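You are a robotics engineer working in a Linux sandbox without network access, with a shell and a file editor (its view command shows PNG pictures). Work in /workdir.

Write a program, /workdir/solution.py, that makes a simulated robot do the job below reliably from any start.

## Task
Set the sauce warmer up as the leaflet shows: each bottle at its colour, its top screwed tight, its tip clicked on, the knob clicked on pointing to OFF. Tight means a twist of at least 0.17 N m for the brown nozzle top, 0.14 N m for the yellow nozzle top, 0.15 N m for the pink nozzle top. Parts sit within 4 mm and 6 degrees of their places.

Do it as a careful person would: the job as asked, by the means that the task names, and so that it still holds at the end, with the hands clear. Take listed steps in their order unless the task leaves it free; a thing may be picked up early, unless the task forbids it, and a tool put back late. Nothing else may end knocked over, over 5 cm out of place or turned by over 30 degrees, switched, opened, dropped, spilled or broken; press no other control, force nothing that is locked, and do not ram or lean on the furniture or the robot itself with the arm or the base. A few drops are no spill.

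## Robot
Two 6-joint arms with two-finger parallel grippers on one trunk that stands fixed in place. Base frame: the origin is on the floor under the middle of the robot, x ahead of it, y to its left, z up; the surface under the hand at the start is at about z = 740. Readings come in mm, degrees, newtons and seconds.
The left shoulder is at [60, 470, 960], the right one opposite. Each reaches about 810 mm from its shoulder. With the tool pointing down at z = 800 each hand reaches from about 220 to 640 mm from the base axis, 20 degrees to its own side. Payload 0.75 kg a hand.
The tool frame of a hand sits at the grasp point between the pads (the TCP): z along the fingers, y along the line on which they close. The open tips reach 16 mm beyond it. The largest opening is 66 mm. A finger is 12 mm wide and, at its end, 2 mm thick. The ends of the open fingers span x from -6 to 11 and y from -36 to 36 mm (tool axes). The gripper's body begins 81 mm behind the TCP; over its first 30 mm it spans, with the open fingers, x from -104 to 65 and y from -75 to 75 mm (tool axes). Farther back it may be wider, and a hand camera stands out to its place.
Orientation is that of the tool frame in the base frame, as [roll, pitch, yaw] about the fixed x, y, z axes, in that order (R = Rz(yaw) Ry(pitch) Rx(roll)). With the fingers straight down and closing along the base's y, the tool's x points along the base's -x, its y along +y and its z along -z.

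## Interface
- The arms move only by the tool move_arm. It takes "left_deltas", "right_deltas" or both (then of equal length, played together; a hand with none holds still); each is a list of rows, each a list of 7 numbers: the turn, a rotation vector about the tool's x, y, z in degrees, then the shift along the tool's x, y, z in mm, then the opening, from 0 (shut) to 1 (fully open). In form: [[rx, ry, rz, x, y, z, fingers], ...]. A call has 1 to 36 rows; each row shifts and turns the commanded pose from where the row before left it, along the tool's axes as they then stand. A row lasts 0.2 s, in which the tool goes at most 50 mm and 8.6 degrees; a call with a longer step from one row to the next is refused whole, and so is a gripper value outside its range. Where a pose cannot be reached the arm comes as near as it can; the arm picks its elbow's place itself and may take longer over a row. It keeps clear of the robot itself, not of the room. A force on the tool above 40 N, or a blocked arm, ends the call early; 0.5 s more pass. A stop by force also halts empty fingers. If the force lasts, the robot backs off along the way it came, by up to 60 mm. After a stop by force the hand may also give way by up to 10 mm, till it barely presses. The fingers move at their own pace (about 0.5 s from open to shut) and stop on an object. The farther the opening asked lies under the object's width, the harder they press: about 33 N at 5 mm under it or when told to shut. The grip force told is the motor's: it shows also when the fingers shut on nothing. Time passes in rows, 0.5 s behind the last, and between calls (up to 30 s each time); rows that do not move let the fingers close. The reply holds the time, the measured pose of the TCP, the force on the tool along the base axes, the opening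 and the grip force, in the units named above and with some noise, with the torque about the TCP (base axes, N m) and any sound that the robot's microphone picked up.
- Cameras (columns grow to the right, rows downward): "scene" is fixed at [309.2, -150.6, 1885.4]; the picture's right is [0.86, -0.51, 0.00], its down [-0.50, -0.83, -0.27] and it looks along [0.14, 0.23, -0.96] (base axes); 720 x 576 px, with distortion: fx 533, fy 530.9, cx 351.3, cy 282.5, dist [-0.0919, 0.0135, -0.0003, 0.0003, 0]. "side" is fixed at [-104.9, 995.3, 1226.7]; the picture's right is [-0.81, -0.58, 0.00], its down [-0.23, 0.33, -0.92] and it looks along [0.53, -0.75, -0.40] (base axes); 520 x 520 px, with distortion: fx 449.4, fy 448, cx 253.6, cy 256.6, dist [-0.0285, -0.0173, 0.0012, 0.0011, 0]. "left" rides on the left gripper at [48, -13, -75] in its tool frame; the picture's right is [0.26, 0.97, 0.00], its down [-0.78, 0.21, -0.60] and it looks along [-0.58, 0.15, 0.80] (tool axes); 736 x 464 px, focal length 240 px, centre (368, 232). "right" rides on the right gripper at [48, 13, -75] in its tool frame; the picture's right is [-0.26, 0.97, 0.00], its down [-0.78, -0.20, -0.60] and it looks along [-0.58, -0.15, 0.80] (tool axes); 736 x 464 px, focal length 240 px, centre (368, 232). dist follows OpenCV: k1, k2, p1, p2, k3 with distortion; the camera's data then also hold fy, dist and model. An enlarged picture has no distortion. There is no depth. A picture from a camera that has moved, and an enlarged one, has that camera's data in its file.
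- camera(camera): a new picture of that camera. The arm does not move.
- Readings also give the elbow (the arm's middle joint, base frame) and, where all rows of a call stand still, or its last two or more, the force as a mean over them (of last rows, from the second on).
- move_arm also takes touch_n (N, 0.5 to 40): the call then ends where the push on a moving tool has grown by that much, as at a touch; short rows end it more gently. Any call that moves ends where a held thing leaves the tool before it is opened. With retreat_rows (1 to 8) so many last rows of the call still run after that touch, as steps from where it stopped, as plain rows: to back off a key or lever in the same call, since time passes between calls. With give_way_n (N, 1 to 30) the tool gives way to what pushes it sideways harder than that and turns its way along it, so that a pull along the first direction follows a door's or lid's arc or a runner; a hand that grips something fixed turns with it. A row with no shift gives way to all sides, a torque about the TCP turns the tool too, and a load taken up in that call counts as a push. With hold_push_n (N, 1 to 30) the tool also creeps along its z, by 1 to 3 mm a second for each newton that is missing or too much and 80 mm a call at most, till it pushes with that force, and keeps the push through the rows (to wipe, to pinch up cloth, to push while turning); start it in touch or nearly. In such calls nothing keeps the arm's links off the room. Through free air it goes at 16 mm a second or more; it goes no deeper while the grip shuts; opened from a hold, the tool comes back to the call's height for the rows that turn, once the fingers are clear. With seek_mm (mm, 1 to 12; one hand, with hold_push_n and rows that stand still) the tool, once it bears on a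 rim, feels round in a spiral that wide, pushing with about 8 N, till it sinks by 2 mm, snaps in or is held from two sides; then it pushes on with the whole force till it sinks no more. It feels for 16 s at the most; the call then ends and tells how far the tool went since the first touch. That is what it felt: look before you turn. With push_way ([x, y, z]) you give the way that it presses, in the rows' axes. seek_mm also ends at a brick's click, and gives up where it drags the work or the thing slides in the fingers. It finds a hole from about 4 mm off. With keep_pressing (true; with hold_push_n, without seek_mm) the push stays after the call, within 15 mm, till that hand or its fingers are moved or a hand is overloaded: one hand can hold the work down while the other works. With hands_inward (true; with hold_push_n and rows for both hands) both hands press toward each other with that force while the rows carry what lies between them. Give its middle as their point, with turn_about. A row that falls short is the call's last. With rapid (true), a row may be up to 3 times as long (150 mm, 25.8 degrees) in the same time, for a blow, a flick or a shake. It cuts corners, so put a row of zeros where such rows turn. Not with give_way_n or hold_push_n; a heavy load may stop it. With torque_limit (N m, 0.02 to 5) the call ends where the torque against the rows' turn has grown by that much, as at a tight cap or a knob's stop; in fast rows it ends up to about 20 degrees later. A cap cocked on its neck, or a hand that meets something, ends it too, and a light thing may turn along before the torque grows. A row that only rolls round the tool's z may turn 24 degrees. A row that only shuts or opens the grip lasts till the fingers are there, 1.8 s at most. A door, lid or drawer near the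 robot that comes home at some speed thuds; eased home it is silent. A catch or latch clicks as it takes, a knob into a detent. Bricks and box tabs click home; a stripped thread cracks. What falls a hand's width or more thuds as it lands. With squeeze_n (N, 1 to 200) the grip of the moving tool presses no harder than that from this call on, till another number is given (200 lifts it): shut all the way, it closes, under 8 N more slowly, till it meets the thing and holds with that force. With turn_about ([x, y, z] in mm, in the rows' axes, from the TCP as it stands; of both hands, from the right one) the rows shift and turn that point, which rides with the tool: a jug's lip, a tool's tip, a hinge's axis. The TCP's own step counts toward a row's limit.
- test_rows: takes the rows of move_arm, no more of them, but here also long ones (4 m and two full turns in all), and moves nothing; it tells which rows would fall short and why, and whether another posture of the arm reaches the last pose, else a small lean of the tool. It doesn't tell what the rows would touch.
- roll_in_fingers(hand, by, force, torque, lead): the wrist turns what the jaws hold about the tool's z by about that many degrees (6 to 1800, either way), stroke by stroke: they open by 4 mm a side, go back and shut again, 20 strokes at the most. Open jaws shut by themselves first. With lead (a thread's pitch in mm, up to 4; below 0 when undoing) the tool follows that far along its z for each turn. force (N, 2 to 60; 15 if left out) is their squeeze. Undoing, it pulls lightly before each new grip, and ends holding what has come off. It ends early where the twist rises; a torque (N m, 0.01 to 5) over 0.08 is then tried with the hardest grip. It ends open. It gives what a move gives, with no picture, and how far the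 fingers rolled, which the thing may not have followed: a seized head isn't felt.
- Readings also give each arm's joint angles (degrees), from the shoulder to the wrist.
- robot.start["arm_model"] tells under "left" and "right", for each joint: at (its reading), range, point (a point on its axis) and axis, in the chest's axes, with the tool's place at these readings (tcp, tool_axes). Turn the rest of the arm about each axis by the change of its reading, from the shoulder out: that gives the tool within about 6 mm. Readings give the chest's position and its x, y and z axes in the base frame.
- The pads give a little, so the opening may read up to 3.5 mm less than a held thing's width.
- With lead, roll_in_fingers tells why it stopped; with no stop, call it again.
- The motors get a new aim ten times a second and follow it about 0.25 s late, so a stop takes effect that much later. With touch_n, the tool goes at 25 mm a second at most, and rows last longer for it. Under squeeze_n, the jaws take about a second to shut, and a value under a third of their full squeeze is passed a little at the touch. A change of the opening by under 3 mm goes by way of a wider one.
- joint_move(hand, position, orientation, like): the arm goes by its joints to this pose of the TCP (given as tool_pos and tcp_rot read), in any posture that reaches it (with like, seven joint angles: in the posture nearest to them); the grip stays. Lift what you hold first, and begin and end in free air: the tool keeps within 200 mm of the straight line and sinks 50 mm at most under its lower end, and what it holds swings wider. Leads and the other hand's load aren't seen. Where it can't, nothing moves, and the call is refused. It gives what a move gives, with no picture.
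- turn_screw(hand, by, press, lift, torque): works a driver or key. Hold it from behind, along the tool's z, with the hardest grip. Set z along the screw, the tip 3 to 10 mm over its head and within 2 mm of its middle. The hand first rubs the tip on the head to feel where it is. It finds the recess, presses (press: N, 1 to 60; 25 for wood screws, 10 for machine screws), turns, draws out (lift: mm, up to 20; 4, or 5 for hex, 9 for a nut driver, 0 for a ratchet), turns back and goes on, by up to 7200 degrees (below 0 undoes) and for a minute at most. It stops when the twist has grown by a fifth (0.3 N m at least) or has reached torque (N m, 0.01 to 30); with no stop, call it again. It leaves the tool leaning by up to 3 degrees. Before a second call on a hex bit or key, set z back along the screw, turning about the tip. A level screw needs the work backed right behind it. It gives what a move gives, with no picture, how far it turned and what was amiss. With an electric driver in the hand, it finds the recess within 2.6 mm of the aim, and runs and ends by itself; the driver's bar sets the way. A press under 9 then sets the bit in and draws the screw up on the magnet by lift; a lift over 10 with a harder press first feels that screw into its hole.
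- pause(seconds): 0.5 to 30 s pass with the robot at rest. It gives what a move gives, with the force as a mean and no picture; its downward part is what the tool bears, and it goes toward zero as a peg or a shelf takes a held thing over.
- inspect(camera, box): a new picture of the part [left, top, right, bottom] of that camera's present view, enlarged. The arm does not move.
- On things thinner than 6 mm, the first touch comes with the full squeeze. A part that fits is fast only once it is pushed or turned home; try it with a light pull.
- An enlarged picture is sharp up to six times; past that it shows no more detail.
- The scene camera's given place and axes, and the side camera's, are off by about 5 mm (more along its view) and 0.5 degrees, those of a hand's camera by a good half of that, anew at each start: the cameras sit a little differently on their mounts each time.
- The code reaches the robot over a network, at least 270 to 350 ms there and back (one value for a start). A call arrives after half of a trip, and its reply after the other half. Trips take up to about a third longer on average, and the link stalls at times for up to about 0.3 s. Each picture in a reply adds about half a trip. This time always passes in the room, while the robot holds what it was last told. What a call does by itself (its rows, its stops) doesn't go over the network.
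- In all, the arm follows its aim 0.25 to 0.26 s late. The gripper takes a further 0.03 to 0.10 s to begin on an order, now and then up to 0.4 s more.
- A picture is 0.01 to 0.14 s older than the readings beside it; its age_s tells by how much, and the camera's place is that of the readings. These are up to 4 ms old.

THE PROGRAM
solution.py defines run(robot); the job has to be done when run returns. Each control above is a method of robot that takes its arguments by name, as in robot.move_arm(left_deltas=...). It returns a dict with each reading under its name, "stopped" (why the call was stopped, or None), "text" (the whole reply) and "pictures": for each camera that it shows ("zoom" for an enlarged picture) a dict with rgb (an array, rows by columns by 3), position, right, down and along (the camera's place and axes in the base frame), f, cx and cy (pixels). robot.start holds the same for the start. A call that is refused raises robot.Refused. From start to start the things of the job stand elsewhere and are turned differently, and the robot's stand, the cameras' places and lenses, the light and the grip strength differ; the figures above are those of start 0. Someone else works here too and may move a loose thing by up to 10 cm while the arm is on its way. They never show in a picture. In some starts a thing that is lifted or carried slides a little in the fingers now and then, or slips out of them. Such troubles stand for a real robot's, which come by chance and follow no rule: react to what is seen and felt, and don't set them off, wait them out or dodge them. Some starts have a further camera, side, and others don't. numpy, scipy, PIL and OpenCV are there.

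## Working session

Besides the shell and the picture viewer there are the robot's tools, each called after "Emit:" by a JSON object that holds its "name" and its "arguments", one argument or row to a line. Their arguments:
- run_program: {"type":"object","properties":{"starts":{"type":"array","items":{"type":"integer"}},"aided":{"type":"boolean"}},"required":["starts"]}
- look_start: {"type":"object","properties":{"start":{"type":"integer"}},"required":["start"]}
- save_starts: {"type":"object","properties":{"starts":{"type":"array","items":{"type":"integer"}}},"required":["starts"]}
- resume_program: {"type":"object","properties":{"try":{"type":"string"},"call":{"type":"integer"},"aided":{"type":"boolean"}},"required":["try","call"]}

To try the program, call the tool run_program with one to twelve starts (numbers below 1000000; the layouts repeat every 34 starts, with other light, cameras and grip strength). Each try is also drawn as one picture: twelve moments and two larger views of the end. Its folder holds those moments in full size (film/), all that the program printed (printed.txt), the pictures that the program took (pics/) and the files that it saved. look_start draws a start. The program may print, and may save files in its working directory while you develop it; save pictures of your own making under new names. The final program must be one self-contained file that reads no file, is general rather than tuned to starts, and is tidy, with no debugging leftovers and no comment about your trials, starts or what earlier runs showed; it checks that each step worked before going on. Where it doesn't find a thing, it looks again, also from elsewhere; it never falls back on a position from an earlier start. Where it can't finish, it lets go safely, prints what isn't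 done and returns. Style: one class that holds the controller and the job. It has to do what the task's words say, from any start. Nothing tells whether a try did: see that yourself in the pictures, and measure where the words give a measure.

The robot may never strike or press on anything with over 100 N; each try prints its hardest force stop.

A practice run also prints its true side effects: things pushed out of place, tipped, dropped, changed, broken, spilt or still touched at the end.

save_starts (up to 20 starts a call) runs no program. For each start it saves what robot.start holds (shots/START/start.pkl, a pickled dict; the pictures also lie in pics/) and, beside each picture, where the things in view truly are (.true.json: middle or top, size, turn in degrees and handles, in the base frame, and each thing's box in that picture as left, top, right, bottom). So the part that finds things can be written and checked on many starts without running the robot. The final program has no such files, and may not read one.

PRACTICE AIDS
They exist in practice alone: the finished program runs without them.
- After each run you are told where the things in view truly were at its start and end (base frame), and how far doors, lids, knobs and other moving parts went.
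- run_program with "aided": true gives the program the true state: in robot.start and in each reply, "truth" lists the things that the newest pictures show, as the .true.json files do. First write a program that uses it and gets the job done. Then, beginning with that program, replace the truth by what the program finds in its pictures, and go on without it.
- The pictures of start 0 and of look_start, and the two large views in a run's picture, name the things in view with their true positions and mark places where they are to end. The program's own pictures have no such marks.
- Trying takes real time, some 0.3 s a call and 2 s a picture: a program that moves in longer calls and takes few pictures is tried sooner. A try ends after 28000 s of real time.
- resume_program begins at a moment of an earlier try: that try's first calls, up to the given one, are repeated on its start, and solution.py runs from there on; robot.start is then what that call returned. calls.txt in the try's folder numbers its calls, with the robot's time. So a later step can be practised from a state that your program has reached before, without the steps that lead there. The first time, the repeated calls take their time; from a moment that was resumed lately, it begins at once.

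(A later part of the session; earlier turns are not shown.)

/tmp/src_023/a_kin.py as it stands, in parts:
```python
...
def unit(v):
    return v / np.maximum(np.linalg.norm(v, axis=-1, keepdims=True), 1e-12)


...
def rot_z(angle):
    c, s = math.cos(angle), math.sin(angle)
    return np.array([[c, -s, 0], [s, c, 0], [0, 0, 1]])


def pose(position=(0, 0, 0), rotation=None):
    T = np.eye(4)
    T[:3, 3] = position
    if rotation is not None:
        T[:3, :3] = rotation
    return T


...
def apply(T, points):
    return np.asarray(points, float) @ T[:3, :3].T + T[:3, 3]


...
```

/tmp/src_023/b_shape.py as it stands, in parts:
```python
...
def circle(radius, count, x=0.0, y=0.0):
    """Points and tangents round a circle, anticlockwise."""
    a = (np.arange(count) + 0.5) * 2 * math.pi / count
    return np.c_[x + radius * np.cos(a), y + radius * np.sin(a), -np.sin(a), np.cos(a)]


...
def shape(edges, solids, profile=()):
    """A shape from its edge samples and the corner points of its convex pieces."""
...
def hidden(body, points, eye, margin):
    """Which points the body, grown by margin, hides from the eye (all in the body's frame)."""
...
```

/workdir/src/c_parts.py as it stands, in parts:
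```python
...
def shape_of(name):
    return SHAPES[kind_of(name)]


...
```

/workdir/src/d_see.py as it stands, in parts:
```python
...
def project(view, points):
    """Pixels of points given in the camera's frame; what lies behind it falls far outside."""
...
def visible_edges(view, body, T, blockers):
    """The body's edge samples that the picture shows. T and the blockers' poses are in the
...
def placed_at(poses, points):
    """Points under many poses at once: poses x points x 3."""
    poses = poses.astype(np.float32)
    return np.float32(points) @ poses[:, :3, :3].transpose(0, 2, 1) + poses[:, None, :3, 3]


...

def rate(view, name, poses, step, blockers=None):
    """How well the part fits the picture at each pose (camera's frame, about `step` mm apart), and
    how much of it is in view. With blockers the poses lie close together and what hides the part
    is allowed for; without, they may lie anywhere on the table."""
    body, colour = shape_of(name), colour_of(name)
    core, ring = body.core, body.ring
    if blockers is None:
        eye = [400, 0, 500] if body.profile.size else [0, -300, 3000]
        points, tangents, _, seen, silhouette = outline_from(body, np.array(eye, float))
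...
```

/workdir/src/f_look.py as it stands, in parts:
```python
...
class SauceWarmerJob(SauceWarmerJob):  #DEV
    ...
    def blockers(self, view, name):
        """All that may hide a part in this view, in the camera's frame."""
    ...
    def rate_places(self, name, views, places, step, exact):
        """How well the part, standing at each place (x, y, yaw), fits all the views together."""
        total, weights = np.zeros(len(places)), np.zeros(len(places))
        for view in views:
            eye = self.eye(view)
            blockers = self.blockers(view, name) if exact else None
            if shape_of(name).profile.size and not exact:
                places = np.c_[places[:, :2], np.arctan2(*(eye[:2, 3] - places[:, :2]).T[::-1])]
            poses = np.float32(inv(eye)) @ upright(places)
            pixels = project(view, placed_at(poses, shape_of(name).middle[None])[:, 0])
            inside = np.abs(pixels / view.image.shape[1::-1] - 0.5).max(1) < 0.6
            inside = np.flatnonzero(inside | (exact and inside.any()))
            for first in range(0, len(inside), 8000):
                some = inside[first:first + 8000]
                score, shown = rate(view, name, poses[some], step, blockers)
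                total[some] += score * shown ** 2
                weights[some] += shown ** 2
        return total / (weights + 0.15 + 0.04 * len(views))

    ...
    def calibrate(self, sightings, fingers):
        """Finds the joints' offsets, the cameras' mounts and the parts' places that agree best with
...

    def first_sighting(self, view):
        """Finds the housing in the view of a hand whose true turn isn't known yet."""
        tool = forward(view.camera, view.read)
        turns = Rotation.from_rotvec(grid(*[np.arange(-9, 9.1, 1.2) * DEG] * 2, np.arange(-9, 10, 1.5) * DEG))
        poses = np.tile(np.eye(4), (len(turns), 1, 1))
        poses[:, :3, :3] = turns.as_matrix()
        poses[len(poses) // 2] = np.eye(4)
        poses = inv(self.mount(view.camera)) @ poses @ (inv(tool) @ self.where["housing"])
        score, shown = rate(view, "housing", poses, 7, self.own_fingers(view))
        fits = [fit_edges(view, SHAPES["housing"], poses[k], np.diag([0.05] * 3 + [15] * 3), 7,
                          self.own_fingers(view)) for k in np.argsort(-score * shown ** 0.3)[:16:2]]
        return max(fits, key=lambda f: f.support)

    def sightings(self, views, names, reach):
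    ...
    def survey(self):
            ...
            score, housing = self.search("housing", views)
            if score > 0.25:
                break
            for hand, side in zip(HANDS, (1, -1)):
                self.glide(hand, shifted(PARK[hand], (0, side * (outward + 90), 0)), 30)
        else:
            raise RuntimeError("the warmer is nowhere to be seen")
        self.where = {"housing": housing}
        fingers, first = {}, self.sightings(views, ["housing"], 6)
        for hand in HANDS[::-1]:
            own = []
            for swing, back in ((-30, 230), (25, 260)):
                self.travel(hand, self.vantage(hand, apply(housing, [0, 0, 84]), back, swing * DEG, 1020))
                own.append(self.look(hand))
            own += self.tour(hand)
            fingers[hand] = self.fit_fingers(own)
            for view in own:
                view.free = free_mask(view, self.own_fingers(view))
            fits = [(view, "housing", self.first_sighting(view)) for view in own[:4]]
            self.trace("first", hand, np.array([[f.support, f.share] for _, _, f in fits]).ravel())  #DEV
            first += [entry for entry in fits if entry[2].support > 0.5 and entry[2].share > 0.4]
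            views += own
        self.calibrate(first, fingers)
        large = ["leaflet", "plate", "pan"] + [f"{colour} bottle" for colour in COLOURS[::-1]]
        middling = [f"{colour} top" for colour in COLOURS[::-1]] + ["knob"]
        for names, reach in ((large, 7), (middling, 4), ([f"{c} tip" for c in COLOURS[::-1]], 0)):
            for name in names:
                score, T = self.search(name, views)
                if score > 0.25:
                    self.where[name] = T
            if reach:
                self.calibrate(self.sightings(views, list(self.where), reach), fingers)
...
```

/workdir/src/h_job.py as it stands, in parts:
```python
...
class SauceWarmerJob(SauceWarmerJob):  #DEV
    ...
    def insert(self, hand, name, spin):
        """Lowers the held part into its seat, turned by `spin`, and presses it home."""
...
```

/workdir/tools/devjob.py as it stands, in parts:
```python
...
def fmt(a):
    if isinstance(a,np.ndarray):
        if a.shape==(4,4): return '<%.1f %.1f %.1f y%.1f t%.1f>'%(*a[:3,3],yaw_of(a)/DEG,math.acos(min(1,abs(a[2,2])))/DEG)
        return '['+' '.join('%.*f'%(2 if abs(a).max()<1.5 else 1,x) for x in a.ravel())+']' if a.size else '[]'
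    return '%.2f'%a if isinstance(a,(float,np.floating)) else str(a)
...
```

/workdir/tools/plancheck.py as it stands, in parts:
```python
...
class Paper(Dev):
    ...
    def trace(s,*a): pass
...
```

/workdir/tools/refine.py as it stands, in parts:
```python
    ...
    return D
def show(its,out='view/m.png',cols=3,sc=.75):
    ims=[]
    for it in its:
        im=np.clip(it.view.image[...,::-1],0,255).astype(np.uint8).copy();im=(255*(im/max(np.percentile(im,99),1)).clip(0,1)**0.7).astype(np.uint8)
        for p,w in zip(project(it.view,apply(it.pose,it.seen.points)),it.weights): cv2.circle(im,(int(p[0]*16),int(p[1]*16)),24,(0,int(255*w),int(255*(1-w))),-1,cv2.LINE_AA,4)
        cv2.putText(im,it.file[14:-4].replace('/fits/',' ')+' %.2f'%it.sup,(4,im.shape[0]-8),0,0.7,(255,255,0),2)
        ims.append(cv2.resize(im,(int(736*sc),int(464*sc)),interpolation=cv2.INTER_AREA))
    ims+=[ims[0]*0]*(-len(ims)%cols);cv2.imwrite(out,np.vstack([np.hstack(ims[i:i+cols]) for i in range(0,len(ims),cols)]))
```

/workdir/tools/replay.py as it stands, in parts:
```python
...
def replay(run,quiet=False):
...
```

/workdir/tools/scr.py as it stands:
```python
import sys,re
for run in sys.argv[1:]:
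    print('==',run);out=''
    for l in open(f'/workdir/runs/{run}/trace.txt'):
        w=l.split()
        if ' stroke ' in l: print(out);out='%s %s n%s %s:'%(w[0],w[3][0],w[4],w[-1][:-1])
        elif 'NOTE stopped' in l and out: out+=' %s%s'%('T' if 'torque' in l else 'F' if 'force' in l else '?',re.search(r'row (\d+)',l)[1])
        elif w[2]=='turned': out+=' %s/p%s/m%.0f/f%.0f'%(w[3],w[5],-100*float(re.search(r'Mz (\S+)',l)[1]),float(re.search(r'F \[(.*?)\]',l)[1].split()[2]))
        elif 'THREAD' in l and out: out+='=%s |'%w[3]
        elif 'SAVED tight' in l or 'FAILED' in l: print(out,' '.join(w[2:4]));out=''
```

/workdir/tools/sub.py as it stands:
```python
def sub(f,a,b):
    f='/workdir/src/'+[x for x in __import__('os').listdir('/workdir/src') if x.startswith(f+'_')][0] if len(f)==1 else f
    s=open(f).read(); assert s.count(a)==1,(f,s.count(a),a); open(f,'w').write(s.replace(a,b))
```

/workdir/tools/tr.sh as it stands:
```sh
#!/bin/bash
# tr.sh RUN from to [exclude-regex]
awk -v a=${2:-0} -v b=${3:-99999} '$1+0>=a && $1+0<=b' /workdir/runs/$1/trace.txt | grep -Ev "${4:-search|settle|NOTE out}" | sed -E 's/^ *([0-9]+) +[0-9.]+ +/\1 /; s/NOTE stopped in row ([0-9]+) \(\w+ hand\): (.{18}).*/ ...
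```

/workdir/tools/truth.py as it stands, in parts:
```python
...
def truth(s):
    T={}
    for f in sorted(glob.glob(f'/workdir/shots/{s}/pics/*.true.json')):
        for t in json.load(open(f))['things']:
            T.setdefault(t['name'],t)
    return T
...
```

```bash
cd /workdir && grep -n -E "tip|slide|aside|slid" runs/024_start8/trace.txt | cut -c1-200 | head -30; cat runs/024_start8/printed.txt | head; ls runs | tail -12; python3 tools/scr.py 024_start8 024_start7 024_start5 024_start2 024_start30
```

```text
19:  38   77.3 search pink tip 0.57 <314.3 -197.3 740.0 y0.0 t0.0>
20:  38   77.3 search yellow tip 0.61 <337.0 -109.3 740.0 y0.0 t0.0>
21:  38   77.3 search brown tip 0.26 <314.3 -40.0 740.0 y0.0 t0.0>
Trouble: the brown top doesn't get tight.
Trouble: the pink top doesn't get tight.
Trouble: the pink top doesn't get tight.
Trouble: the pink top doesn't get tight.
Trouble: the pink top doesn't get tight.
Not done: the pink top isn't tight.
Not done: the brown tip isn't fitted.
Not done: the yellow tip isn't fitted.
Not done: the pink tip isn't fitted.
Not done: the knob isn't fitted.
020_start0
021_start0
022_start0
023_start21
024_start12
024_start2
024_start30
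024_start5
024_start7
024_start8
025_start5
026_start5
== 024_start8

216 l n41 t0.0:=0 | 300/p4/m6/f1=195 | 600/p4/m9/f1=55 | 900/p12/m8/f8=-19 | 1200/p15/m14/f17=-7 | 1500/p18/m14/f20=-4 | 1800/p20/m10/f23=-5 | 2100/p20/m10/f17=0 | 2400/p23/m12/f19=0 | F5 2400/p26/m-6/f2=0 | T9 2422/p24/m-11/f2=1 | FAILED screw:223

317 l n41 t0.0:=1 | 660/p4/m5/f7=0 | 960/p12/m3/f16=0 | 1260/p15/m8/f16=0 | 1560/p18/m11/f22=1 | T31 1755/p21/m-14/f3=0 | T13 1807/p21/m-10/f4=1 | SAVED tight

420 l n41 t0.0:=0 | 300/p4/m7/f3=277 | 600/p4/m7/f3=157 | 900/p12/m11/f14=-18 | 1200/p15/m12/f11=-7 | T36 1440/p18/m-5/f-1=-2 | 1740/p18/m15/f16=-1 | T10 1770/p21/m-5/f2=-2 | SAVED tight

545 l n15 t22.0:=0 | 105/p4/m16/f7=96 | 210/p4/m-2/f2=186 | 315/p4/m12/f4=275 | 420/p4/m8/f4=-3 | 525/p4/m14/f5=88 | 630/p4/m12/f5=184 | 735/p12/m5/f17=286 | F6 735/p15/m5/f0=292 | 840/p12/m6/f20=-12 | F6 840/p16/m1/f-4=-11 | 945/p13/m8/f18=-11 | F5 945/p14/m2/f1=-11 | 1050/p12/m14/f16=-11 | 1155/p15/m14/f20=-10 | 1260/p16/m17/f21=-7 | 1365/p16/m16/f20=-7 | 1470/p17/m21/f23=-7 | FAILED screw:223

683 l n13 t16.0:=-7 | 450/p4/m24/f6=-7 | 540/p4/m11/f5=-7 | 630/p4/m16/f5=-7 | 720/p12/m18/f16=-7 | 810/p14/m13/f21=-7 | F5 810/p17/m-2/f-0=-7 | F5 810/p14/m1/f-5=-7 | 900/p12/m14/f17=-7 | 990/p14/m6/f19=-8 | 1080/p15/m13/f20=-7 | 1170/p15/m15/f21=-7 | F5 1170/p18/m-1/f0=-7 | 1260/p15/m8/f21=-7 | 1350/p18/m12/f22=-6 | F5 1350/p17/m-1/f0=-6 | 1440/p15/m13/f19=-6 | F5 1440/p15/m5/f0=-6 | 1530/p13/m11/f18=-6 | F6 1530/p15/m3/f-5=-6 | FAILED screw:223

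835 l n13 t16.0:=-6 | 450/p4/m21/f6=-6 | 540/p4/m9/f6=-6 | 630/p4/m13/f5=-6 | 720/p12/m7/f17=-6 | 810/p14/m10/f19=-6 | 900/p16/m8/f23=-6 | 990/p18/m15/f23=-6 | 1080/p17/m7/f21=-6 | 1170/p17/m12/f22=-6 | 1260/p16/m12/f21=-6 | 1350/p16/m4/f20=-6 | F5 1350/p17/m-2/f-5=-6 | 1440/p14/m12/f19=-5 | F6 1440/p17/m3/f-4=-5 | F6 1440/p14/m0/f1=-6 | 1530/p12/m16/f16=-5 | 1620/p15/m9/f20=-5 | 1710/p16/m13/f21=-5 | 1800/p16/m5/f21=-6 | FAILED screw:223

984 l n13 t16.0:=-6 | 450/p4/m11/f3=-6 | 540/p4/m12/f4=-6 | 630/p4/m15/f4=-6 | 720/p12/m10/f17=-6 | 810/p14/m12/f19=-5 | F5 810/p17/m-0/f1=-6 | 900/p14/m4/f19=-6 | F6 900/p16/m1/f-4=-6 | 990/p13/m16/f18=-6 | F5 990/p16/m4/f1=-5 | 1080/p14/m15/f18=-6 | F5 1080/p15/m-0/f-0=-6 | 1170/p13/m10/f17=-6 | 1260/p15/m14/f20=-6 | 1350/p16/m11/f19=-5 | 1440/p16/m11/f20=-6 | 1530/p16/m12/f21=-6 | F6 1530/p17/m-0/f-5=-6 | 1620/p14/m18/f19=-6 | FAILED screw:223
== 024_start7

228 l n41 t0.0:=0 | 300/p4/m6/f3=231 | 600/p4/m1/f-0=125 | 900/p12/m5/f13=-20 | 1200/p15/m16/f16=-12 | 1500/p18/m12/f21=-10 | 1800/p21/m13/f25=0 | F5 1800/p22/m-4/f6=0 | F29 1972/p19/m-8/f2=0 | 2272/p17/m15/f15=0 | 2572/p20/m13/f16=0 | FAILED screw:223

327 l n41 t0.0:=0 | 660/p4/m7/f6=0 | 960/p12/m8/f13=0 | T8 982/p15/m-8/f5=0 | 1282/p15/m12/f14=0 | F30 1462/p18/m-1/f-4=0 | 1762/p16/m11/f18=0 | T11 1800/p18/m-12/f4=0 | SAVED tight

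442 l n19 t4.0:=0 | 135/p4/m6/f5=110 | 270/p4/m-0/f4=220 | 405/p4/m4/f7=-18 | 540/p4/m1/f4=85 | 675/p12/m2/f16=219 | 810/p15/m15/f20=-12 | 945/p16/m12/f25=-8 | F6 945/p19/m-2/f-3=-8 | F5 945/p16/m-6/f1=-8 | 1080/p14/m11/f19=-8 | 1215/p15/m10/f21=-8 | T14 1282/p16/m-4/f2=-8 | 1417/p16/m15/f24=-8 | T4 1417/p18/m-0/f2=-8 | SAVED tight

592 l n17 t30.0:=0 | 120/p4/m-2/f7=99 | 240/p4/m6/f7=205 | 360/p4/m16/f6=309 | 480/p4/m2/f6=56 | 600/p4/m19/f8=159 | 720/p12/m4/f20=276 | F6 720/p15/m0/f-4=279 | 840/p12/m23/f21=-12 | 960/p13/m17/f21=-8 | 1080/p14/m7/f22=-7 | 1200/p13/m23/f22=-6 | 1320/p13/m18/f21=-5 | T4 1320/p14/m3/f3=-6 | 1440/p14/m10/f23=-6 | 1560/p14/m13/f23=-5 | 1680/p13/m10/f22=-6 | FAILED screw:223

732 l n17 t30.0:=-6 | 480/p4/m22/f8=-6 | 600/p4/m4/f6=-5 | 720/p12/m18/f20=-5 | 840/p14/m27/f21=-6 | 960/p14/m16/f23=-6 | 1080/p14/m12/f23=-5 | 1200/p14/m16/f22=-5 | 1320/p14/m17/f23=-5 | 1440/p13/m12/f22=-5 | 1560/p14/m27/f22=-5 | 1680/p13/m17/f22=-5 | 1800/p12/m20/f20=-5 | 1920/p14/m16/f23=-5 | 2040/p15/m11/f24=-5 | F5 2040/p15/m-3/f0=-5 | 2160/p12/m23/f20=-5 | FAILED screw:223

869 l n17 t30.0:=-5 | 480/p4/m22/f9=-5 | 600/p4/m-3/f7=-4 | 720/p12/m26/f20=-5 | F5 720/p13/m-0/f-3=-5 | 840/p11/m21/f20=-4 | 960/p12/m25/f20=-5 | 1080/p13/m23/f22=-4 | F5 1080/p14/m-0/f-4=-4 | 1200/p11/m22/f19=-5 | 1320/p12/m19/f21=-5 | 1440/p13/m25/f25=-5 | F5 1440/p16/m-2/f-2=-5 | 1560/p13/m23/f21=-5 | 1680/p14/m24/f23=-4 | F6 1680/p16/m1/f-3=-5 | 1800/p14/m20/f22=-5 | FAILED screw:223

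996 l n17 t30.0:=-5 | 480/p4/m17/f7=-5 | 600/p4/m11/f7=-5 | 720/p12/m21/f18=-5 | 840/p15/m17/f23=-4 | 960/p14/m21/f23=-4 | 1080/p14/m21/f22=-4 | F5 1080/p15/m-4/f-4=-5 | 1200/p12/m13/f20=-5 | F6 1200/p14/m-1/f-3=-4 | 1320/p12/m28/f20=-4 | 1440/p13/m23/f22=-4 | 1560/p13/m22/f21=-4 | 1680/p14/m18/f23=-5 | 1800/p14/m18/f22=-5 | 1920/p14/m22/f23=-5 | 2040/p14/m10/f22=-5 | FAILED screw:223
== 024_start5
 FAILED travel:257

238 l n41 t0.0:=0 | 300/p4/m8/f6=271 | 600/p4/m8/f6=172 | T28 772/p12/m-5/f2=-20 | 1072/p12/m16/f15=-15 | 1372/p15/m10/f17=-11 | 1672/p18/m19/f19=-9 | 1972/p21/m25/f22=-9 | F5 1972/p24/m-5/f3=-8 | F31 2152/p22/m-5/f2=0 | F30 2340/p19/m-6/f0=0 | FAILED screw:223

335 l n41 t0.0:=0 | 660/p4/m6/f3=0 | T28 832/p12/m-7/f1=0 | 1132/p12/m3/f8=-1 | 1432/p15/m14/f18=0 | 1732/p18/m19/f22=0 | F32 1927/p21/m-7/f-0=0 | 2227/p18/m19/f19=0 | F5 2227/p21/m-0/f3=0 | 2528/p19/m21/f21=0 | F30 2708/p21/m-4/f0=0 | FAILED screw:223

437 l n41 t0.0:=0 | 660/p4/m-0/f2=0 | 960/p12/m6/f12=0 | T8 982/p15/m-5/f2=0 | 1282/p15/m18/f16=0 | F6 1282/p18/m-6/f4=0 | 1582/p16/m15/f15=0 | T10 1612/p18/m-11/f2=0 | SAVED tight

547 l n41 t0.0:=0 | 300/p4/m1/f6=255 | T15 375/p4/m-10/f-2=326 | 675/p12/m2/f12=262 | T4 675/p15/m-2/f3=262 | SAVED tight

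642 l n41 t0.0:=0 | 300/p4/m7/f5=246 | 600/p4/m1/f-1=64 | T9 630/p12/m-4/f5=95 | 930/p12/m6/f10=-21 | F28 1095/p15/m-6/f2=-7 | 1395/p12/m8/f14=-7 | 1695/p16/m11/f15=0 | F28 1867/p18/m-5/f6=0 | F26 2025/p16/m-1/f4=0 | T12 2077/p14/m-8/f9=0 | SAVED tight
== 024_start2

215 l n41 t0.0:=0 | 300/p4/m3/f2=254 | 600/p4/m3/f3=161 | 900/p12/m8/f12=-16 | T6 900/p15/m-7/f5=-13 | 1200/p15/m17/f18=-8 | T20 1312/p18/m-7/f6=-8 | SAVED tight

320 l n41 t0.0:=0 | 300/p4/m-0/f1=279 | 600/p4/m7/f5=206 | T27 765/p12/m-8/f3=-10 | 1065/p12/m12/f14=-1 | 1365/p15/m12/f14=-1 | 1665/p18/m12/f20=0 | T7 1680/p21/m-5/f2=0 | SAVED tight

413 l n17 t8.0:=0 | 120/p4/m2/f2=109 | 240/p4/m12/f8=207 | 360/p4/m5/f2=305 | 480/p4/m3/f3=57 | 600/p4/m7/f7=167 | 720/p12/m6/f17=286 | 840/p15/m9/f21=-7 | 960/p16/m10/f26=-5 | F4 960/p18/m-2/f1=-5 | 1080/p16/m26/f22=1 | F5 1080/p19/m-3/f1=1 | 1200/p16/m16/f21=1 | T14 1260/p19/m0/f2=1 | F6 1260/p19/m-4/f-0=1 | 1380/p16/m9/f23=1 | T15 1455/p16/m-4/f2=1 | SAVED tight
== 024_start30

262 l n41 t0.0:=0 | 300/p4/m6/f6=207 | 600/p4/m3/f3=28 | 900/p12/m3/f13=319 | 1200/p15/m8/f16=-13 | 1500/p18/m15/f20=-9 | F28 1672/p20/m-7/f2=-5 | F29 1845/p17/m-0/f-4=-5 | 2145/p15/m11/f16=-6 | 2445/p18/m7/f18=-5 | F29 2618/p21/m-5/f4=-6 | FAILED screw:223

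369 l n41 t0.0:=-6 | 660/p4/m-1/f1=-5 | 960/p12/m7/f15=-6 | F29 1125/p15/m-3/f-2=-5 | 1425/p12/m16/f16=-5 | T13 1478/p16/m-3/f1=-6 | 1778/p16/m14/f18=-5 | 2078/p17/m11/f21=-5 | F29 2250/p19/m-7/f1=-5 | 2550/p17/m14/f14=-5 | F6 2550/p20/m-6/f2=-5 | FAILED screw:223

473 l n41 t0.0:=-5 | 660/p4/m6/f7=-5 | T10 690/p12/m-6/f4=-5 | 990/p12/m10/f11=-6 | F28 1162/p15/m-8/f-0=-5 | T16 1237/p12/m-11/f0=-5 | SAVED tight

568 l n19 t12.0:=0 | 135/p4/m7/f4=115 | 270/p4/m-2/f4=239 | 405/p4/m3/f5=-3 | 540/p4/m6/f5=118 | 675/p12/m10/f17=250 | 810/p15/m12/f22=-10 | 945/p17/m12/f23=-8 | F5 945/p16/m-4/f-4=-8 | 1080/p14/m13/f19=-8 | F5 1080/p16/m-5/f-5=-8 | 1215/p13/m9/f18=-7 | 1350/p15/m6/f19=0 | F5 1350/p17/m-2/f-5=0 | 1485/p14/m8/f19=0 | 1620/p16/m12/f21=0 | FAILED screw:223

685 l n19 t12.0:=0 | 495/p4/m16/f6=0 | 630/p4/m4/f11=0 | 765/p12/m8/f17=0 | 900/p14/m13/f19=0 | F5 900/p16/m-3/f-5=0 | 1035/p13/m13/f18=0 | 1170/p15/m12/f20=0 | T3 1170/p16/m0/f-0=0 | F5 1170/p16/m-4/f-5=0 | 1305/p13/m7/f17=0 | 1440/p16/m12/f20=0 | F5 1440/p17/m-5/f-5=0 | 1575/p14/m19/f22=0 | F6 1575/p17/m-4/f-6=0 | F5 1575/p15/m-3/f-5=-1 | FAILED screw:223

801 l n19 t12.0:=-1 | 495/p4/m3/f4=0 | 630/p4/m11/f4=0 | 765/p12/m11/f16=0 | 900/p15/m10/f21=0 | T23 1035/p18/m-2/f3=0 | F5 1035/p18/m-3/f-6=0 | 1170/p15/m4/f20=0 | 1305/p16/m4/f20=0 | F4 1305/p18/m-3/f-0=0 | 1440/p15/m7/f20=0 | F6 1440/p17/m-1/f-6=0 | 1575/p14/m10/f19=-1 | T4 1575/p16/m2/f-0=0 | SAVED tight

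952 l n13 t22.0:=0 | 90/p4/m4/f4=85 | 180/p4/m-0/f5=168 | T5 180/p4/m-1/f-4=171 | 270/p12/m-6/f17=255 | 360/p15/m5/f19=-13 | 450/p17/m8/f21=77 | F5 450/p18/m-1/f-4=79 | 540/p16/m10/f22=170 | F6 540/p17/m2/f-4=174 | 630/p14/m8/f19=263 | 720/p16/m18/f23=-15 | F5 720/p17/m-1/f-5=-13 | T13 772/p14/m0/f8=-7 | SAVED tight
```

```bash
cd /workdir && tools/tr.sh 026_start5 0 9999 | tail -70; ls runs/026_start5; tail -30 runs/026_start5/printed.txt
```

```text
239 THREAD 0 bottle yaw 50 [456.0, 205.0, 927.0] 0
245 turned 300 push 5 [ 0.6 -0.8  0.3] <453.7 204.1 924.9 y-4.1 t0.5> F [1.3 -1.3 16.0] Mz -0.081 op 38.90
250 THREAD 293 bottle yaw 43 [457.0, 204.0, 925.0] 0
254 turned 600 push 5 [-1.3 -0.6 -0.3] <451.7 204.3 921.8 y-4.2 t0.5> F [5.0 -4.9 19.5] Mz -0.131 op 38.60
259 THREAD 225 bottle yaw 35 [456.0, 203.0, 922.0] 0
262 turned 757 push -4 [-0.3 -1.9  0.1] <452.7 203.1 921.2 y138.4 t0.6> F [5.1 -5.1 4.2] Mz -0.063 op 38.60
266 THREAD 238 bottle yaw -110 [457.0, 204.0, 922.0] 0
271 pressed 13 [ 6.  8. -0.] <455.0 206.1 920.9 y-64.5 t1.1> F [-17.0 6.1 18.2] Mz -0.061 op 38.60
272 spun 42.9 of 43 0.06 <456.1 206.7 920.4 y-107.4 t1.0> F [-0.5 -1.9 24.8] Mz -0.164 op 38.60
273 THREAD 279 bottle yaw -112 [459.0, 206.0, 922.0] 0
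278 pressed 13 [ 6.  8. -0.] <454.1 208.4 921.1 y-64.3 t0.9> F [-10.0 3.0 17.1] Mz -0.104 op 38.90
279 spun 43.1 of 43 0.09 <455.6 209.8 920.4 y-107.4 t0.8> F [-0.5 -3.5 23.3] Mz -0.181 op 38.90
280 THREAD 319 bottle yaw -116 [458.0, 209.0, 921.0] 1
286 pressed 13 [ 6.  8. -0.] <454.6 207.0 919.2 y-64.4 t1.0> F [-10.8 4.0 19.2] Mz -0.115 op 38.90
287 spun 43.0 of 43 0.12 <456.1 207.9 918.8 y-107.1 t1.0> F [-8.6 2.7 19.3] Mz -0.262 op 38.90
288 THREAD -15 bottle yaw -133 [459.0, 207.0, 921.0] 1
296 pressed 13 [ 6.  8. -0.] <457.5 204.3 924.5 y-64.1 t0.9> F [-5.1 -1.2 20.7] Mz -0.080 op 38.60
297 STOP 10 the torque grew by
297 spun 9.4 of 43 0.15 <456.7 204.4 925.0 y-73.4 t0.9> F [0.3 -0.8 3.9] Mz 0.029 op 38.60
298 THREAD -12 bottle yaw -140 [459.0, 207.0, 921.0] 0
303 pressed 13 [ 6.  8. -0.] <454.8 207.3 920.2 y-64.2 t0.7> F [-8.3 2.4 20.3] Mz -0.083 op 38.90
304 spun 42.5 of 43 0.18 <455.2 207.6 919.8 y-106.6 t0.6> F [-11.6 2.4 20.6] Mz -0.228 op 38.90
305 THREAD -10 bottle yaw 180 [458.0, 208.0, 921.0] 0
310 pressed 13 [ 6.  8. -0.] <453.2 207.1 919.8 y-64.1 t0.4> F [-6.1 -0.3 20.6] Mz -0.087 op 38.60
311 spun 42.5 of 43 0.21 <452.6 207.3 919.4 y-106.5 t0.9> F [-1.8 -3.2 24.1] Mz -0.267 op 38.60
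312 THREAD -10 bottle yaw 138 [456.0, 208.0, 921.0] 0
319 pressed 13 [ 6.  8. -0.] <453.3 206.8 920.8 y-64.3 t0.6> F [-12.1 2.1 16.0] Mz -0.115 op 38.60
320 spun 42.5 of 43 0.24 <453.2 206.8 920.6 y-106.6 t1.1> F [0.1 -6.2 22.5] Mz -0.340 op 38.60
321 THREAD -6 bottle yaw 98 [457.0, 208.0, 921.0] 1
329 pressed 13 [ 0.  0. -0.] <451.9 204.2 920.7 y-63.6 t0.0> F [9.7 -6.8 27.7] Mz -0.070 op 38.60
330 STOP 3 the torque grew by
330 spun 10.9 of 100 0.19 <451.7 204.0 921.2 y-74.4 t0.1> F [0.1 0.8 3.6] Mz 0.080 op 38.60
331 THREAD -6 bottle yaw 88 [454.0, 207.0, 921.0] 0
336 pressed 13 [ 0.  0. -0.] <452.7 204.6 921.5 y-64.1 t0.2> F [9.0 -6.1 27.1] Mz -0.081 op 38.60
337 STOP 5 the torque grew by
337 spun 6.9 of 40 0.19 <452.6 205.1 922.1 y-71.0 t0.2> F [-0.9 -0.5 3.6] Mz 0.040 op 38.60
338 THREAD -6 bottle yaw 80 [455.0, 207.0, 921.0] 0
344 pressed 13 [ 5.6  8.3 -0. ] <453.5 206.8 920.3 y-64.1 t0.9> F [5.8 -8.1 26.7] Mz -0.082 op 38.60
345 STOP 3 the torque grew by
345 spun 10.4 of 100 0.19 <453.8 207.4 920.7 y-74.3 t1.0> F [-0.8 0.1 3.2] Mz 0.078 op 38.60
346 THREAD -6 bottle yaw 70 [457.0, 208.0, 921.0] 0
353 pressed 13 [11.2 16.6 -0. ] <455.5 208.6 921.6 y-64.8 t1.3> F [-9.9 -3.5 22.5] Mz -0.123 op 38.90
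354 STOP 7 the torque grew by
354 spun 26.8 of 100 0.19 <455.0 207.7 922.3 y-91.5 t1.6> F [1.5 -1.0 3.1] Mz 0.035 op 38.90
355 THREAD -5 bottle yaw 44 [458.0, 209.0, 921.0] 1
361 pressed 13 [-11.2 -16.6   0. ] <450.6 199.2 921.2 y-63.2 t1.3> F [4.5 8.8 22.3] Mz 0.068 op 38.60
362 STOP 3 the torque grew by
362 spun 10.1 of 100 0.19 <449.6 197.6 921.3 y-73.5 t1.3> F [0.2 1.4 3.2] Mz 0.083 op 38.60
363 THREAD -5 bottle yaw 34 [452.0, 200.0, 922.0] 2
368 pressed 13 [11.2 16.6 -0. ] <455.9 210.3 921.7 y-64.7 t1.5> F [-13.2 -1.4 21.0] Mz 0.048 op 38.60
369 STOP 4 the torque grew by
369 spun 3.2 of 40 0.19 <456.1 211.0 922.4 y-67.6 t1.8> F [1.0 -0.4 2.4] Mz 0.025 op 38.60
370 THREAD -6 bottle yaw 29 [460.0, 209.0, 922.0] 3
calls.txt
film
film.png
log.pkl
pics
printed.txt
solution.py
trace.txt
resumed /workdir/runs/024_start5/state_brown_top.pkl 514.0 513.7
```

```bash
cd /workdir && for d in runs/02[0-4]_* runs/01[5-9]_*; do [ -f $d/trace.txt ] && echo "$d $(grep ' search ' $d/trace.txt | head -14 | awk '{ if ($5 ~ /^[0-9.]+$/) printf "%s ", $5; else printf "%s ", $6}')"; done; cat tools/replay.py tools/plancheck.py tools/truth.py; ls runs/024_start8/pics | head -30
```

```text
runs/020_start0 
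runs/021_start0 
runs/022_start0 
runs/023_start21 0.26 0.26 
runs/024_start12 0.45 0.37 0.37 0.27 0.42 0.50 0.38 0.59 0.60 0.43 0.53 0.60 0.51 0.46 
runs/024_start2 0.63 0.57 0.51 0.54 0.63 0.58 0.47 0.62 0.61 0.54 0.54 0.64 0.57 0.53 
runs/024_start30 0.50 0.54 0.49 0.47 0.49 0.55 0.47 0.60 0.62 0.53 0.55 0.58 0.60 0.52 
runs/024_start5 0.62 0.57 0.52 0.48 0.53 0.54 0.50 0.60 0.59 0.43 0.56 0.59 0.47 0.55 
runs/024_start7 0.49 0.53 0.44 0.50 0.51 0.46 0.54 0.61 0.55 0.56 0.54 0.62 0.55 0.55 
runs/024_start8 0.58 0.60 0.50 0.53 0.49 0.56 0.50 0.61 0.61 0.55 0.60 0.57 0.61 0.26 
runs/015_start0 
runs/016_start0 
runs/017_start0 0.62 0.55 0.53 0.49 0.53 0.56 0.56 0.63 0.64 0.61 0.55 0.58 0.58 0.46 
runs/017_start21 0.60 0.46 0.39 0.38 0.31 0.35 0.46 0.26 0.24 0.41 0.47 0.37 0.37 0.33 
runs/018_start0 0.62 0.56 0.53 0.50 0.54 0.56 0.56 0.64 0.64 0.61 0.56 0.59 0.60 0.48 
runs/018_start21 0.60 0.39 0.34 0.36 0.29 0.35 0.44 0.25 0.23 0.43 0.51 0.37 0.35 0.31 
runs/019_start0 
import sys; sys.path.insert(0,'/workdir/tools')
from devjob import *
from truth import truth
class Replay(Dev):
    """survey on the pictures of an earlier run"""
    def travel(s,*a,**k): pass
    def vantage(s,*a,**k): pass
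def replay(run,quiet=False):
    L=load('/workdir/runs/'+run,False);st=L[0][2]
    def dec(r):
        for p in r['pictures'].values(): p['rgb']=cv2.imdecode(p['rgb'],1)
        return r
    pics=iter([r for n,k,r in L if n=='camera'])
    j=Replay(SimpleNamespace(start=dec(st),camera=lambda camera:dec(next(pics))))
    j.log=[]
    if quiet: j.trace=lambda *a:j.log.append(a)
    j.survey();return j
if __name__=='__main__':
    for run in sys.argv[1:]:
        j=replay(run,True)
        print(run,*['%s %.2f'%(a[1][:2]+a[1].split()[-1][:3],a[2]) for a in j.log if a[0]=='search'])
        print('   ',*map(fmt,[a for a in j.log if a[0]=='calibrate'][-1][1:5]))
        j.compare(truth(int(run.split('start')[1])%34).values())
import sys; sys.path.insert(0,'/workdir/tools')
from devjob import *
from truth import truth,start
tl=lambda P:round(math.acos(min(1,-P[2,2]))/DEG)
tag=lambda n:n[0]+kind_of(n)[:2]
class Paper(Dev):
    """the job's planning alone"""
    def trace(s,*a): pass
    def save(s,*a): pass
    def pick(s,n,p): s.out.append('%s%s%s%d/%.0f'%('' if p.final else '>',tag(n)+':' if not p.final else '',p.hand[0],tl(p.take),p.cost));s.cur=n;return True
    def set_down(s,h,spot,o): s.where[s.cur]=spot
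    def slide_warmer(s,g): s.out.append('SLIDE%s'%(inv(s.where['housing'])@g)[:2,3].round());s.where['housing']=g
    def find_warmer(s): return 'left'
    def check_seated(s,*a,**k): pass
    def place(s,n):
        if n in s.where: s.fetch(n)
        else: s.out.append(tag(n)+'?')
        s.where[n]=s.seat(n);s.fitted.append(n)
        if kind_of(n)=='top':
            h,st=s.plan_stroke(n);s.out[-1]+='(%d,%d)'%(tl(st[0]),(len(st)-1)*7.5) if tl(st[0]) or len(st)<41 else '';s.where[n]=shifted(s.where[n],-6*UP)
def world(s,C=Paper):
    j=C(SimpleNamespace(start=start(s)));j.holes=dict(zip(COLOURS,(-1,0,1)));j.out=[]
    for t in truth(s).values():
        n=TN[t['name']];j.where[n]=pose([*t['centre'][:2],740],rot_z(t['yaw']*DEG if shape_of(n).period else 0))
    return j
if __name__=='__main__':
  for s in map(int,sys.argv[1:]):
    j=world(s);t=time.time()
    try: j.assemble()
    except RuntimeError as e: j.out.append('FAIL '+str(e))
    print(s,*j.out,'%.0fs'%(time.time()-t),flush=True)
import json,glob,pickle
def truth(s):
    T={}
    for f in sorted(glob.glob(f'/workdir/shots/{s}/pics/*.true.json')):
        for t in json.load(open(f))['things']:
            T.setdefault(t['name'],t)
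    return T
def start(s): return pickle.load(open(f'/workdir/shots/{s}/start.pkl','rb'))
000_left.json
000_left.png
000_right.json
000_right.png
000_scene.json
000_scene.png
000_side.json
000_side.png
006_scene.json
006_scene.png
009_right.json
009_right.png
011_right.json
011_right.png
014_right.json
014_right.png
016_right.json
016_right.png
019_right.json
019_right.png
021_right.json
021_right.png
024_right.json
024_right.png
026_right.json
026_right.png
030_left.json
030_left.png
033_left.json
033_left.png
```

```bash
cd /workdir && cat > /tmp/v.py <<'E'
import sys; sys.path.insert(0,'/workdir/tools')
from replay import *
j=replay('024_start8',True)
t=[x for x in truth(8).values() if x['name']=='brown tip cap'];print(t)
ims=[]
T=pose([582,22,740])
for v in j.views:
    p=project(v,apply(inv(j.eye(v)),[582,22,750]))
    e=visible_edges(v,SHAPES['tip'],inv(j.eye(v))@T,j.blockers(v,'brown tip'))
    print(v.camera,j.eye(v)[:3,3].round(),p.round(),round(e.share,2))
    if 0<p[0]<v.image.shape[1] and 0<p[1]<v.image.shape[0]:
        c=cv2.getRectSubPix(np.clip(v.image,0,255).astype(np.uint8),(80,80),(float(p[0]),float(p[1])))
        c=cv2.resize(c,None,fx=3,fy=3,interpolation=cv2.INTER_CUBIC);cv2.circle(c,(120,120),30,(0,255,0),1);ims.append(c[...,::-1])
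while len(ims)%6: ims.append(ims[0]*0)
cv2.imwrite('view/m.png',np.vstack([np.hstack(ims[i:i+6]) for i in range(0,len(ims),6)]))
print(fmt(j.where['housing']))
E
python3 /tmp/v.py
```

```text
[{'name': 'brown tip cap', 'centre': [582.0, 22.0, 749.0], 'size': [14.0, 14.0, 19.0], 'yaw': -143.0, 'tilt': 0, 'foot_top_z': [740.0, 759.0]}]
scene [ -12.  358. 2194.] [339. 235.] 0.89
right [ 353.  -26. 1088.] [305. 150.] 0.0
right [ 372.  -73. 1109.] [285.  62.] 0.36
right [ 280.  -96. 1103.] [395. 250.] 0.0
right [ 324.  -61. 1108.] [410. 111.] 0.0
right [ 462. -256. 1129.] [374. 175.] 1.0
right [ 356. -305. 1114.] [603.   6.] 0.32
right [ 457. -359. 1120.] [ 961. -863.] 0.0
right [ 293. -345. 1102.] [621. 184.] 0.0
left [ 390.  169. 1105.] [386. 148.] 0.42
left [ 361.  133. 1133.] [341. 138.] 0.3
left [ 279.   93. 1102.] [344. 238.] 0.0
left [ 325.   57. 1108.] [341.  97.] 0.0
left [ 460.  258. 1130.] [357. 174.] 1.0
left [ 356.  416. 1116.] [ 17. -27.] 0.0
left [ 460.  468. 1118.] [ -5759. -10782.] 0.0
left [ 293.  456. 1107.] [  8. 174.] 0.0
<480.1 78.0 740.0 y-92.3 t0.0>
```

View /workdir/view/m.png

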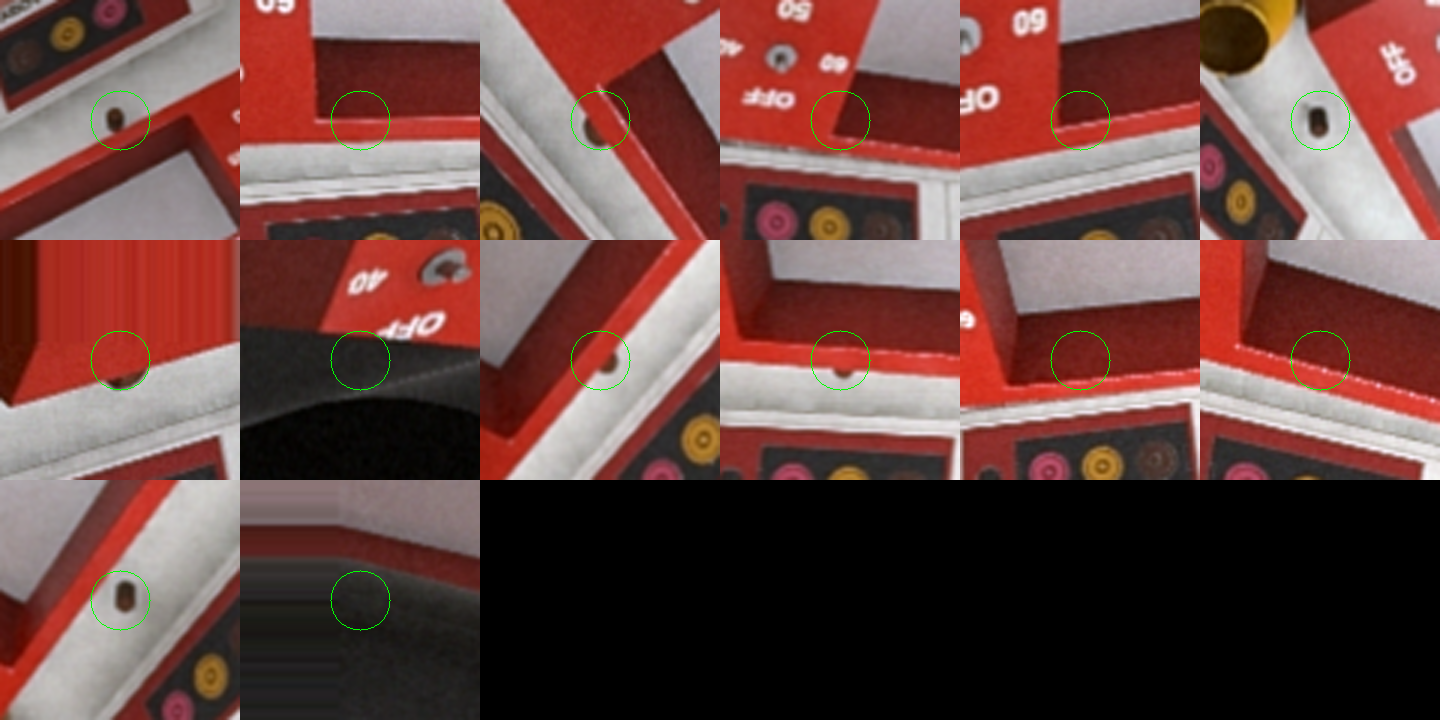

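```bash
cd /workdir && cat > /tmp/e.py <<'E'
import sys; sys.path.insert(0,'/workdir/tools')
from sub import sub
sub('f','''            blockers = self.blockers(view, name) if exact else None
''','''            blockers = self.blockers(view, name)
''')
sub('f','''            pixels = project(view, placed_at(poses, shape_of(name).middle[None])[:, 0])
            inside = np.abs(pixels / view.image.shape[1::-1] - 0.5).max(1) < 0.6
            inside = np.flatnonzero(inside | (exact and inside.any()))
''','''            middles = placed_at(poses, shape_of(name).middle[None])[:, 0]
            inside = np.abs(project(view, middles) / view.image.shape[1::-1] - 0.5).max(1) < 0.6
            if not exact and shape_of(name).bound < 40:
                inside[inside] = in_sight(middles[inside], blockers)
            inside = np.flatnonzero(inside | (exact and inside.any()))
''')
sub('f','''rate(view, name, poses[some], step, blockers)
''','''rate(view, name, poses[some], step, blockers if exact else None)
''')
sub('d','''def rate(view''','''def in_sight(points, blockers):
    """Which points none of the blockers hides (all in the camera's frame)."""
    clear, rays = np.ones(len(points), bool), unit(points)
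    for body, where, margin in blockers:
        middle, back = apply(where, body.middle), inv(where)
        near = clear & (middle @ middle - (rays @ middle) ** 2 < body.bound ** 2)
        clear[near] = ~hidden(body, apply(back, points[near]), back[:3, 3], margin)
    return clear


def rate(view''')
sub('f','''    def first_sighting(self, view):
        """Finds the housing in the view of a hand whose true turn isn't known yet."""''','''    def first_sighting(self, view, housing):
        """Finds the housing in the view of a hand whose true turn isn't known yet."""''')
sub('f','''(inv(tool) @ self.where["housing"])''','''(inv(tool) @ housing)''')
sub('f','''        fingers, first = {}, self.sightings(views, ["housing"], 6)
''','''        fingers, close = {}, []
''')
sub('f','''            fits = [(view, "housing", self.first_sighting(view)) for view in own[:4]]
            self.trace("first", hand, np.array([[f.support, f.share] for _, _, f in fits]).ravel())  #DEV
            first += [entry for entry in fits if entry[2].support > 0.5 and entry[2].share > 0.4]
            views += own
        self.calibrate(first, fingers)
''','''            close += own[:4]
            views += own
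        both_ways = [(T, [self.first_sighting(view, T) for view in close])
                     for T in (housing, housing @ pose(rotation=rot_z(math.pi)))]
        for _, fits in both_ways: self.trace("first", np.array([f.support for f in fits]), np.array([f.share for f in fits]))  #DEV
        self.where["housing"], fits = max(both_ways, key=lambda way: sum(f.support for f in way[1]))
        least = 0.7 * np.median([fit.support for fit in fits])
        self.calibrate([(view, "housing", fit) for view, fit in zip(close, fits)
                        if fit.support > least and fit.share > 0.4]
                       + self.sightings(views[:1], ["housing"], 8), fingers)
''')
E
python3 /tmp/e.py && sed -i "s/        j.compare(truth/        [print('   ',*map(fmt,a)) for a in j.log if a[0] in ('first','labels')]\n        j.compare(truth/" tools/replay.py && (time python3 tools/replay.py 024_start8 024_start12 024_start7 &  python3 tools/replay.py 018_start21 024_start30 024_start2; wait)
```

```text
018_start21 hohou 0.60 lelea 0.47 plpla 0.39 papan 0.40 pibot 0.37 yebot 0.52 brbot 0.47 pitop 0.38 yetop 0.42 brtop 0.40 knkno 0.47 pitip 0.37 yetip 0.43 brtip 0.31
    62 93.60 [1.0 -0.2 0.5 -1.6 1.2 3.2] [0.3 -0.2 -0.2 0.7 -0.1 2.7]
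    first [0.49 0.25 0.22 0.55 0.95 0.83 0.88 0.84] [0.99 0.66 0.21 0.48 0.72 1.00 0.83 1.00]
    first [0.32 0.25 0.29 0.31 0.47 0.43 0.41 0.43] [0.96 0.73 0.54 0.58 0.79 1.00 0.77 1.00]
    labels [3.1 0.0 0.0 0.1 5.6 0.0 0.0 0.0 5.5] {'brown': -1, 'yellow': 0, 'pink': 1}
ERR hohou(-4,3,1d) papan(-7,5,1d) plpla(-7,2,1d) brbot(2,4) yebot(-1,4) pibot(0,4) brtop(-2,2) brtip(-2,-1) yetop(-1,3) yetip(-1,0) pitop(0,2) pitip(0,3) knkno(-3,1,-2d) lelea(-2,5,0d)
024_start30 hohou 0.50 lelea 0.54 plpla 0.49 papan 0.47 pibot 0.49 yebot 0.55 brbot 0.47 pitop 0.60 yetop 0.62 brtop 0.53 knkno 0.55 pitip 0.58 yetip 0.60 brtip 0.52
    85 90.30 [0.6 0.1 -0.1 -1.9 0.2 -0.7] [-0.07 -0.20 0.34 0.12 -0.17 0.28]
    first [0.82 0.79 0.81 0.82 0.92 0.87 0.82 0.90] [0.98 0.77 0.56 0.93 0.70 1.00 0.62 0.99]
    first [0.48 0.35 0.43 0.48 0.51 0.48 0.47 0.47] [1.00 0.70 0.68 0.89 0.76 1.00 0.64 0.99]
    labels [5.0 0.0 0.0 0.1 8.5 0.0 0.1 0.0 6.5] {'brown': -1, 'yellow': 0, 'pink': 1}
ERR hohou(-1,-2,-0d) papan(1,0,-0d) plpla(0,-1,1d) brbot(-0,-1) yebot(-0,-2) pibot(-0,-2) brtop(-1,-1) brtip(-2,-1) yetop(-0,-1) yetip(-1,-2) pitop(-0,-0) pitip(-0,-2) knkno(-1,-1,4d)
024_start2 hohou 0.63 lelea 0.57 plpla 0.51 papan 0.54 pibot 0.63 yebot 0.58 brbot 0.47 pitop 0.62 yetop 0.61 brtop 0.54 knkno 0.54 pitip 0.64 yetip 0.57 brtip 0.53
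    78 99.40 [1.1 -0.1 0.0 -3.8 -1.1 0.5] [0.3 -0.1 0.0 -1.9 -0.2 1.1]
    first [0.81 0.77 0.87 0.88 0.92 0.80 0.80 0.87] [0.95 0.70 0.39 0.57 0.68 1.00 0.79 1.00]
    first [0.37 0.41 0.45 0.45 0.47 0.40 0.36 0.38] [0.92 0.66 0.51 0.73 0.73 0.99 0.81 1.00]
    labels [4.0 0.0 0.0 0.1 7.9 0.0 0.1 0.0 7.5] {'brown': -1, 'yellow': 0, 'pink': 1}
ERR hohou(2,-4,-1d) papan(5,-3,-0d) plpla(4,-3,-1d) brbot(1,-3) yebot(2,-4) pibot(3,-5) brtop(2,-3) brtip(1,-4) yetop(1,-4) yetip(0,-3) pitop(1,-3) pitip(2,-3) knkno(2,-3,-4d) lelea(5,-5,-0d)
024_start8 hohou 0.58 lelea 0.60 plpla 0.50 papan 0.53 pibot 0.49 yebot 0.56 brbot 0.51 pitop 0.60 yetop 0.61 brtop 0.56 knkno 0.60 pitip 0.56 yetip 0.61 brtip 0.44
    81 94.10 [-1.1 0.4 -0.3 4.0 -0.6 -3.5] [0.1 -0.2 0.2 0.5 -1.9 0.4]
    first [0.85 0.80 0.84 0.94 0.91 0.82 0.83 0.83] [0.96 0.77 0.54 0.57 0.66 1.00 0.80 0.77]
    first [0.46 0.49 0.48 0.47 0.50 0.52 0.35 0.40] [0.91 0.68 0.65 0.73 0.71 1.00 0.81 0.78]
    labels [4.2 0.0 0.0 0.0 7.8 0.0 0.0 0.0 6.1] {'brown': -1, 'yellow': 0, 'pink': 1}
ERR hohou(1,2,1d) papan(1,3,-0d) plpla(1,2,1d) brbot(5,2) yebot(3,3) pibot(4,2) brtop(3,1) brtip(3,3) yetop(3,2) yetip(2,2) pitop(4,2) pitip(3,1) knkno(2,2,5d) lelea(3,3,1d)
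024_start12 hohou 0.45 lelea 0.52 plpla 0.48 papan 0.49 pibot 0.53 yebot 0.58 brbot 0.53 pitop 0.61 yetop 0.62 brtop 0.43 knkno 0.54 pitip 0.61 yetip 0.51 brtip 0.45
    76 72.50 [-1.0 0.3 -0.1 3.7 -1.9 4.1] [0.0 0.2 -0.4 0.8 -2.6 0.7]
    first [0.50 0.40 0.30 0.50 0.51 0.44 0.40 0.36] [0.86 0.64 0.49 0.52 0.65 0.75 0.93 0.71]
    first [0.86 0.84 0.87 0.89 0.85 0.92 0.85 0.72] [0.86 0.73 0.14 0.42 0.56 0.77 0.94 0.61]
    labels [5.1 0.0 0.0 0.1 6.8 0.0 0.1 0.0 5.5] {'brown': -1, 'yellow': 0, 'pink': 1}
ERR hohou(5,3,-0d) papan(4,3,-0d) plpla(5,3,0d) brbot(9,4) yebot(7,3) pibot(8,3) brtop(7,3) brtip(6,1) yetop(7,3) yetip(8,2) pitop(8,3) pitip(6,3) knkno(6,3,-1d) lelea(6,4,0d)
024_start7 hohou 0.49 lelea 0.53 plpla 0.44 papan 0.50 pibot 0.52 yebot 0.46 brbot 0.55 pitop 0.61 yetop 0.55 brtop 0.56 knkno 0.54 pitip 0.62 yetip 0.55 brtip 0.55
    80 123.70 [0.7 0.0 -0.0 -1.6 -0.6 -0.1] [-1.3 -0.5 0.1 3.6 -0.2 0.6]
    first [0.81 0.75 0.80 0.88 0.91 0.85 0.83 0.86] [1.00 0.72 0.56 0.88 0.66 1.00 0.77 1.00]
    first [0.33 0.41 0.30 0.44 0.44 0.46 0.38 0.45] [1.00 0.70 0.66 0.89 0.70 1.00 0.81 1.00]
    labels [4.0 0.0 0.0 0.2 9.5 0.0 0.2 1.1 5.1] {'brown': -1, 'yellow': 0, 'pink': 1}
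ERR hohou(2,-1,0d) papan(4,-2,0d) plpla(3,-2,0d) brbot(4,-0) yebot(2,1) pibot(4,-1) brtop(3,-0) brtip(1,1) yetop(2,0) yetip(3,0) pitop(3,-0) pitip(3,-1) knkno(4,-0,-2d) lelea(5,0,1d)
real	1m56.457s
user	1m44.648s
sys	0m1.344s
```

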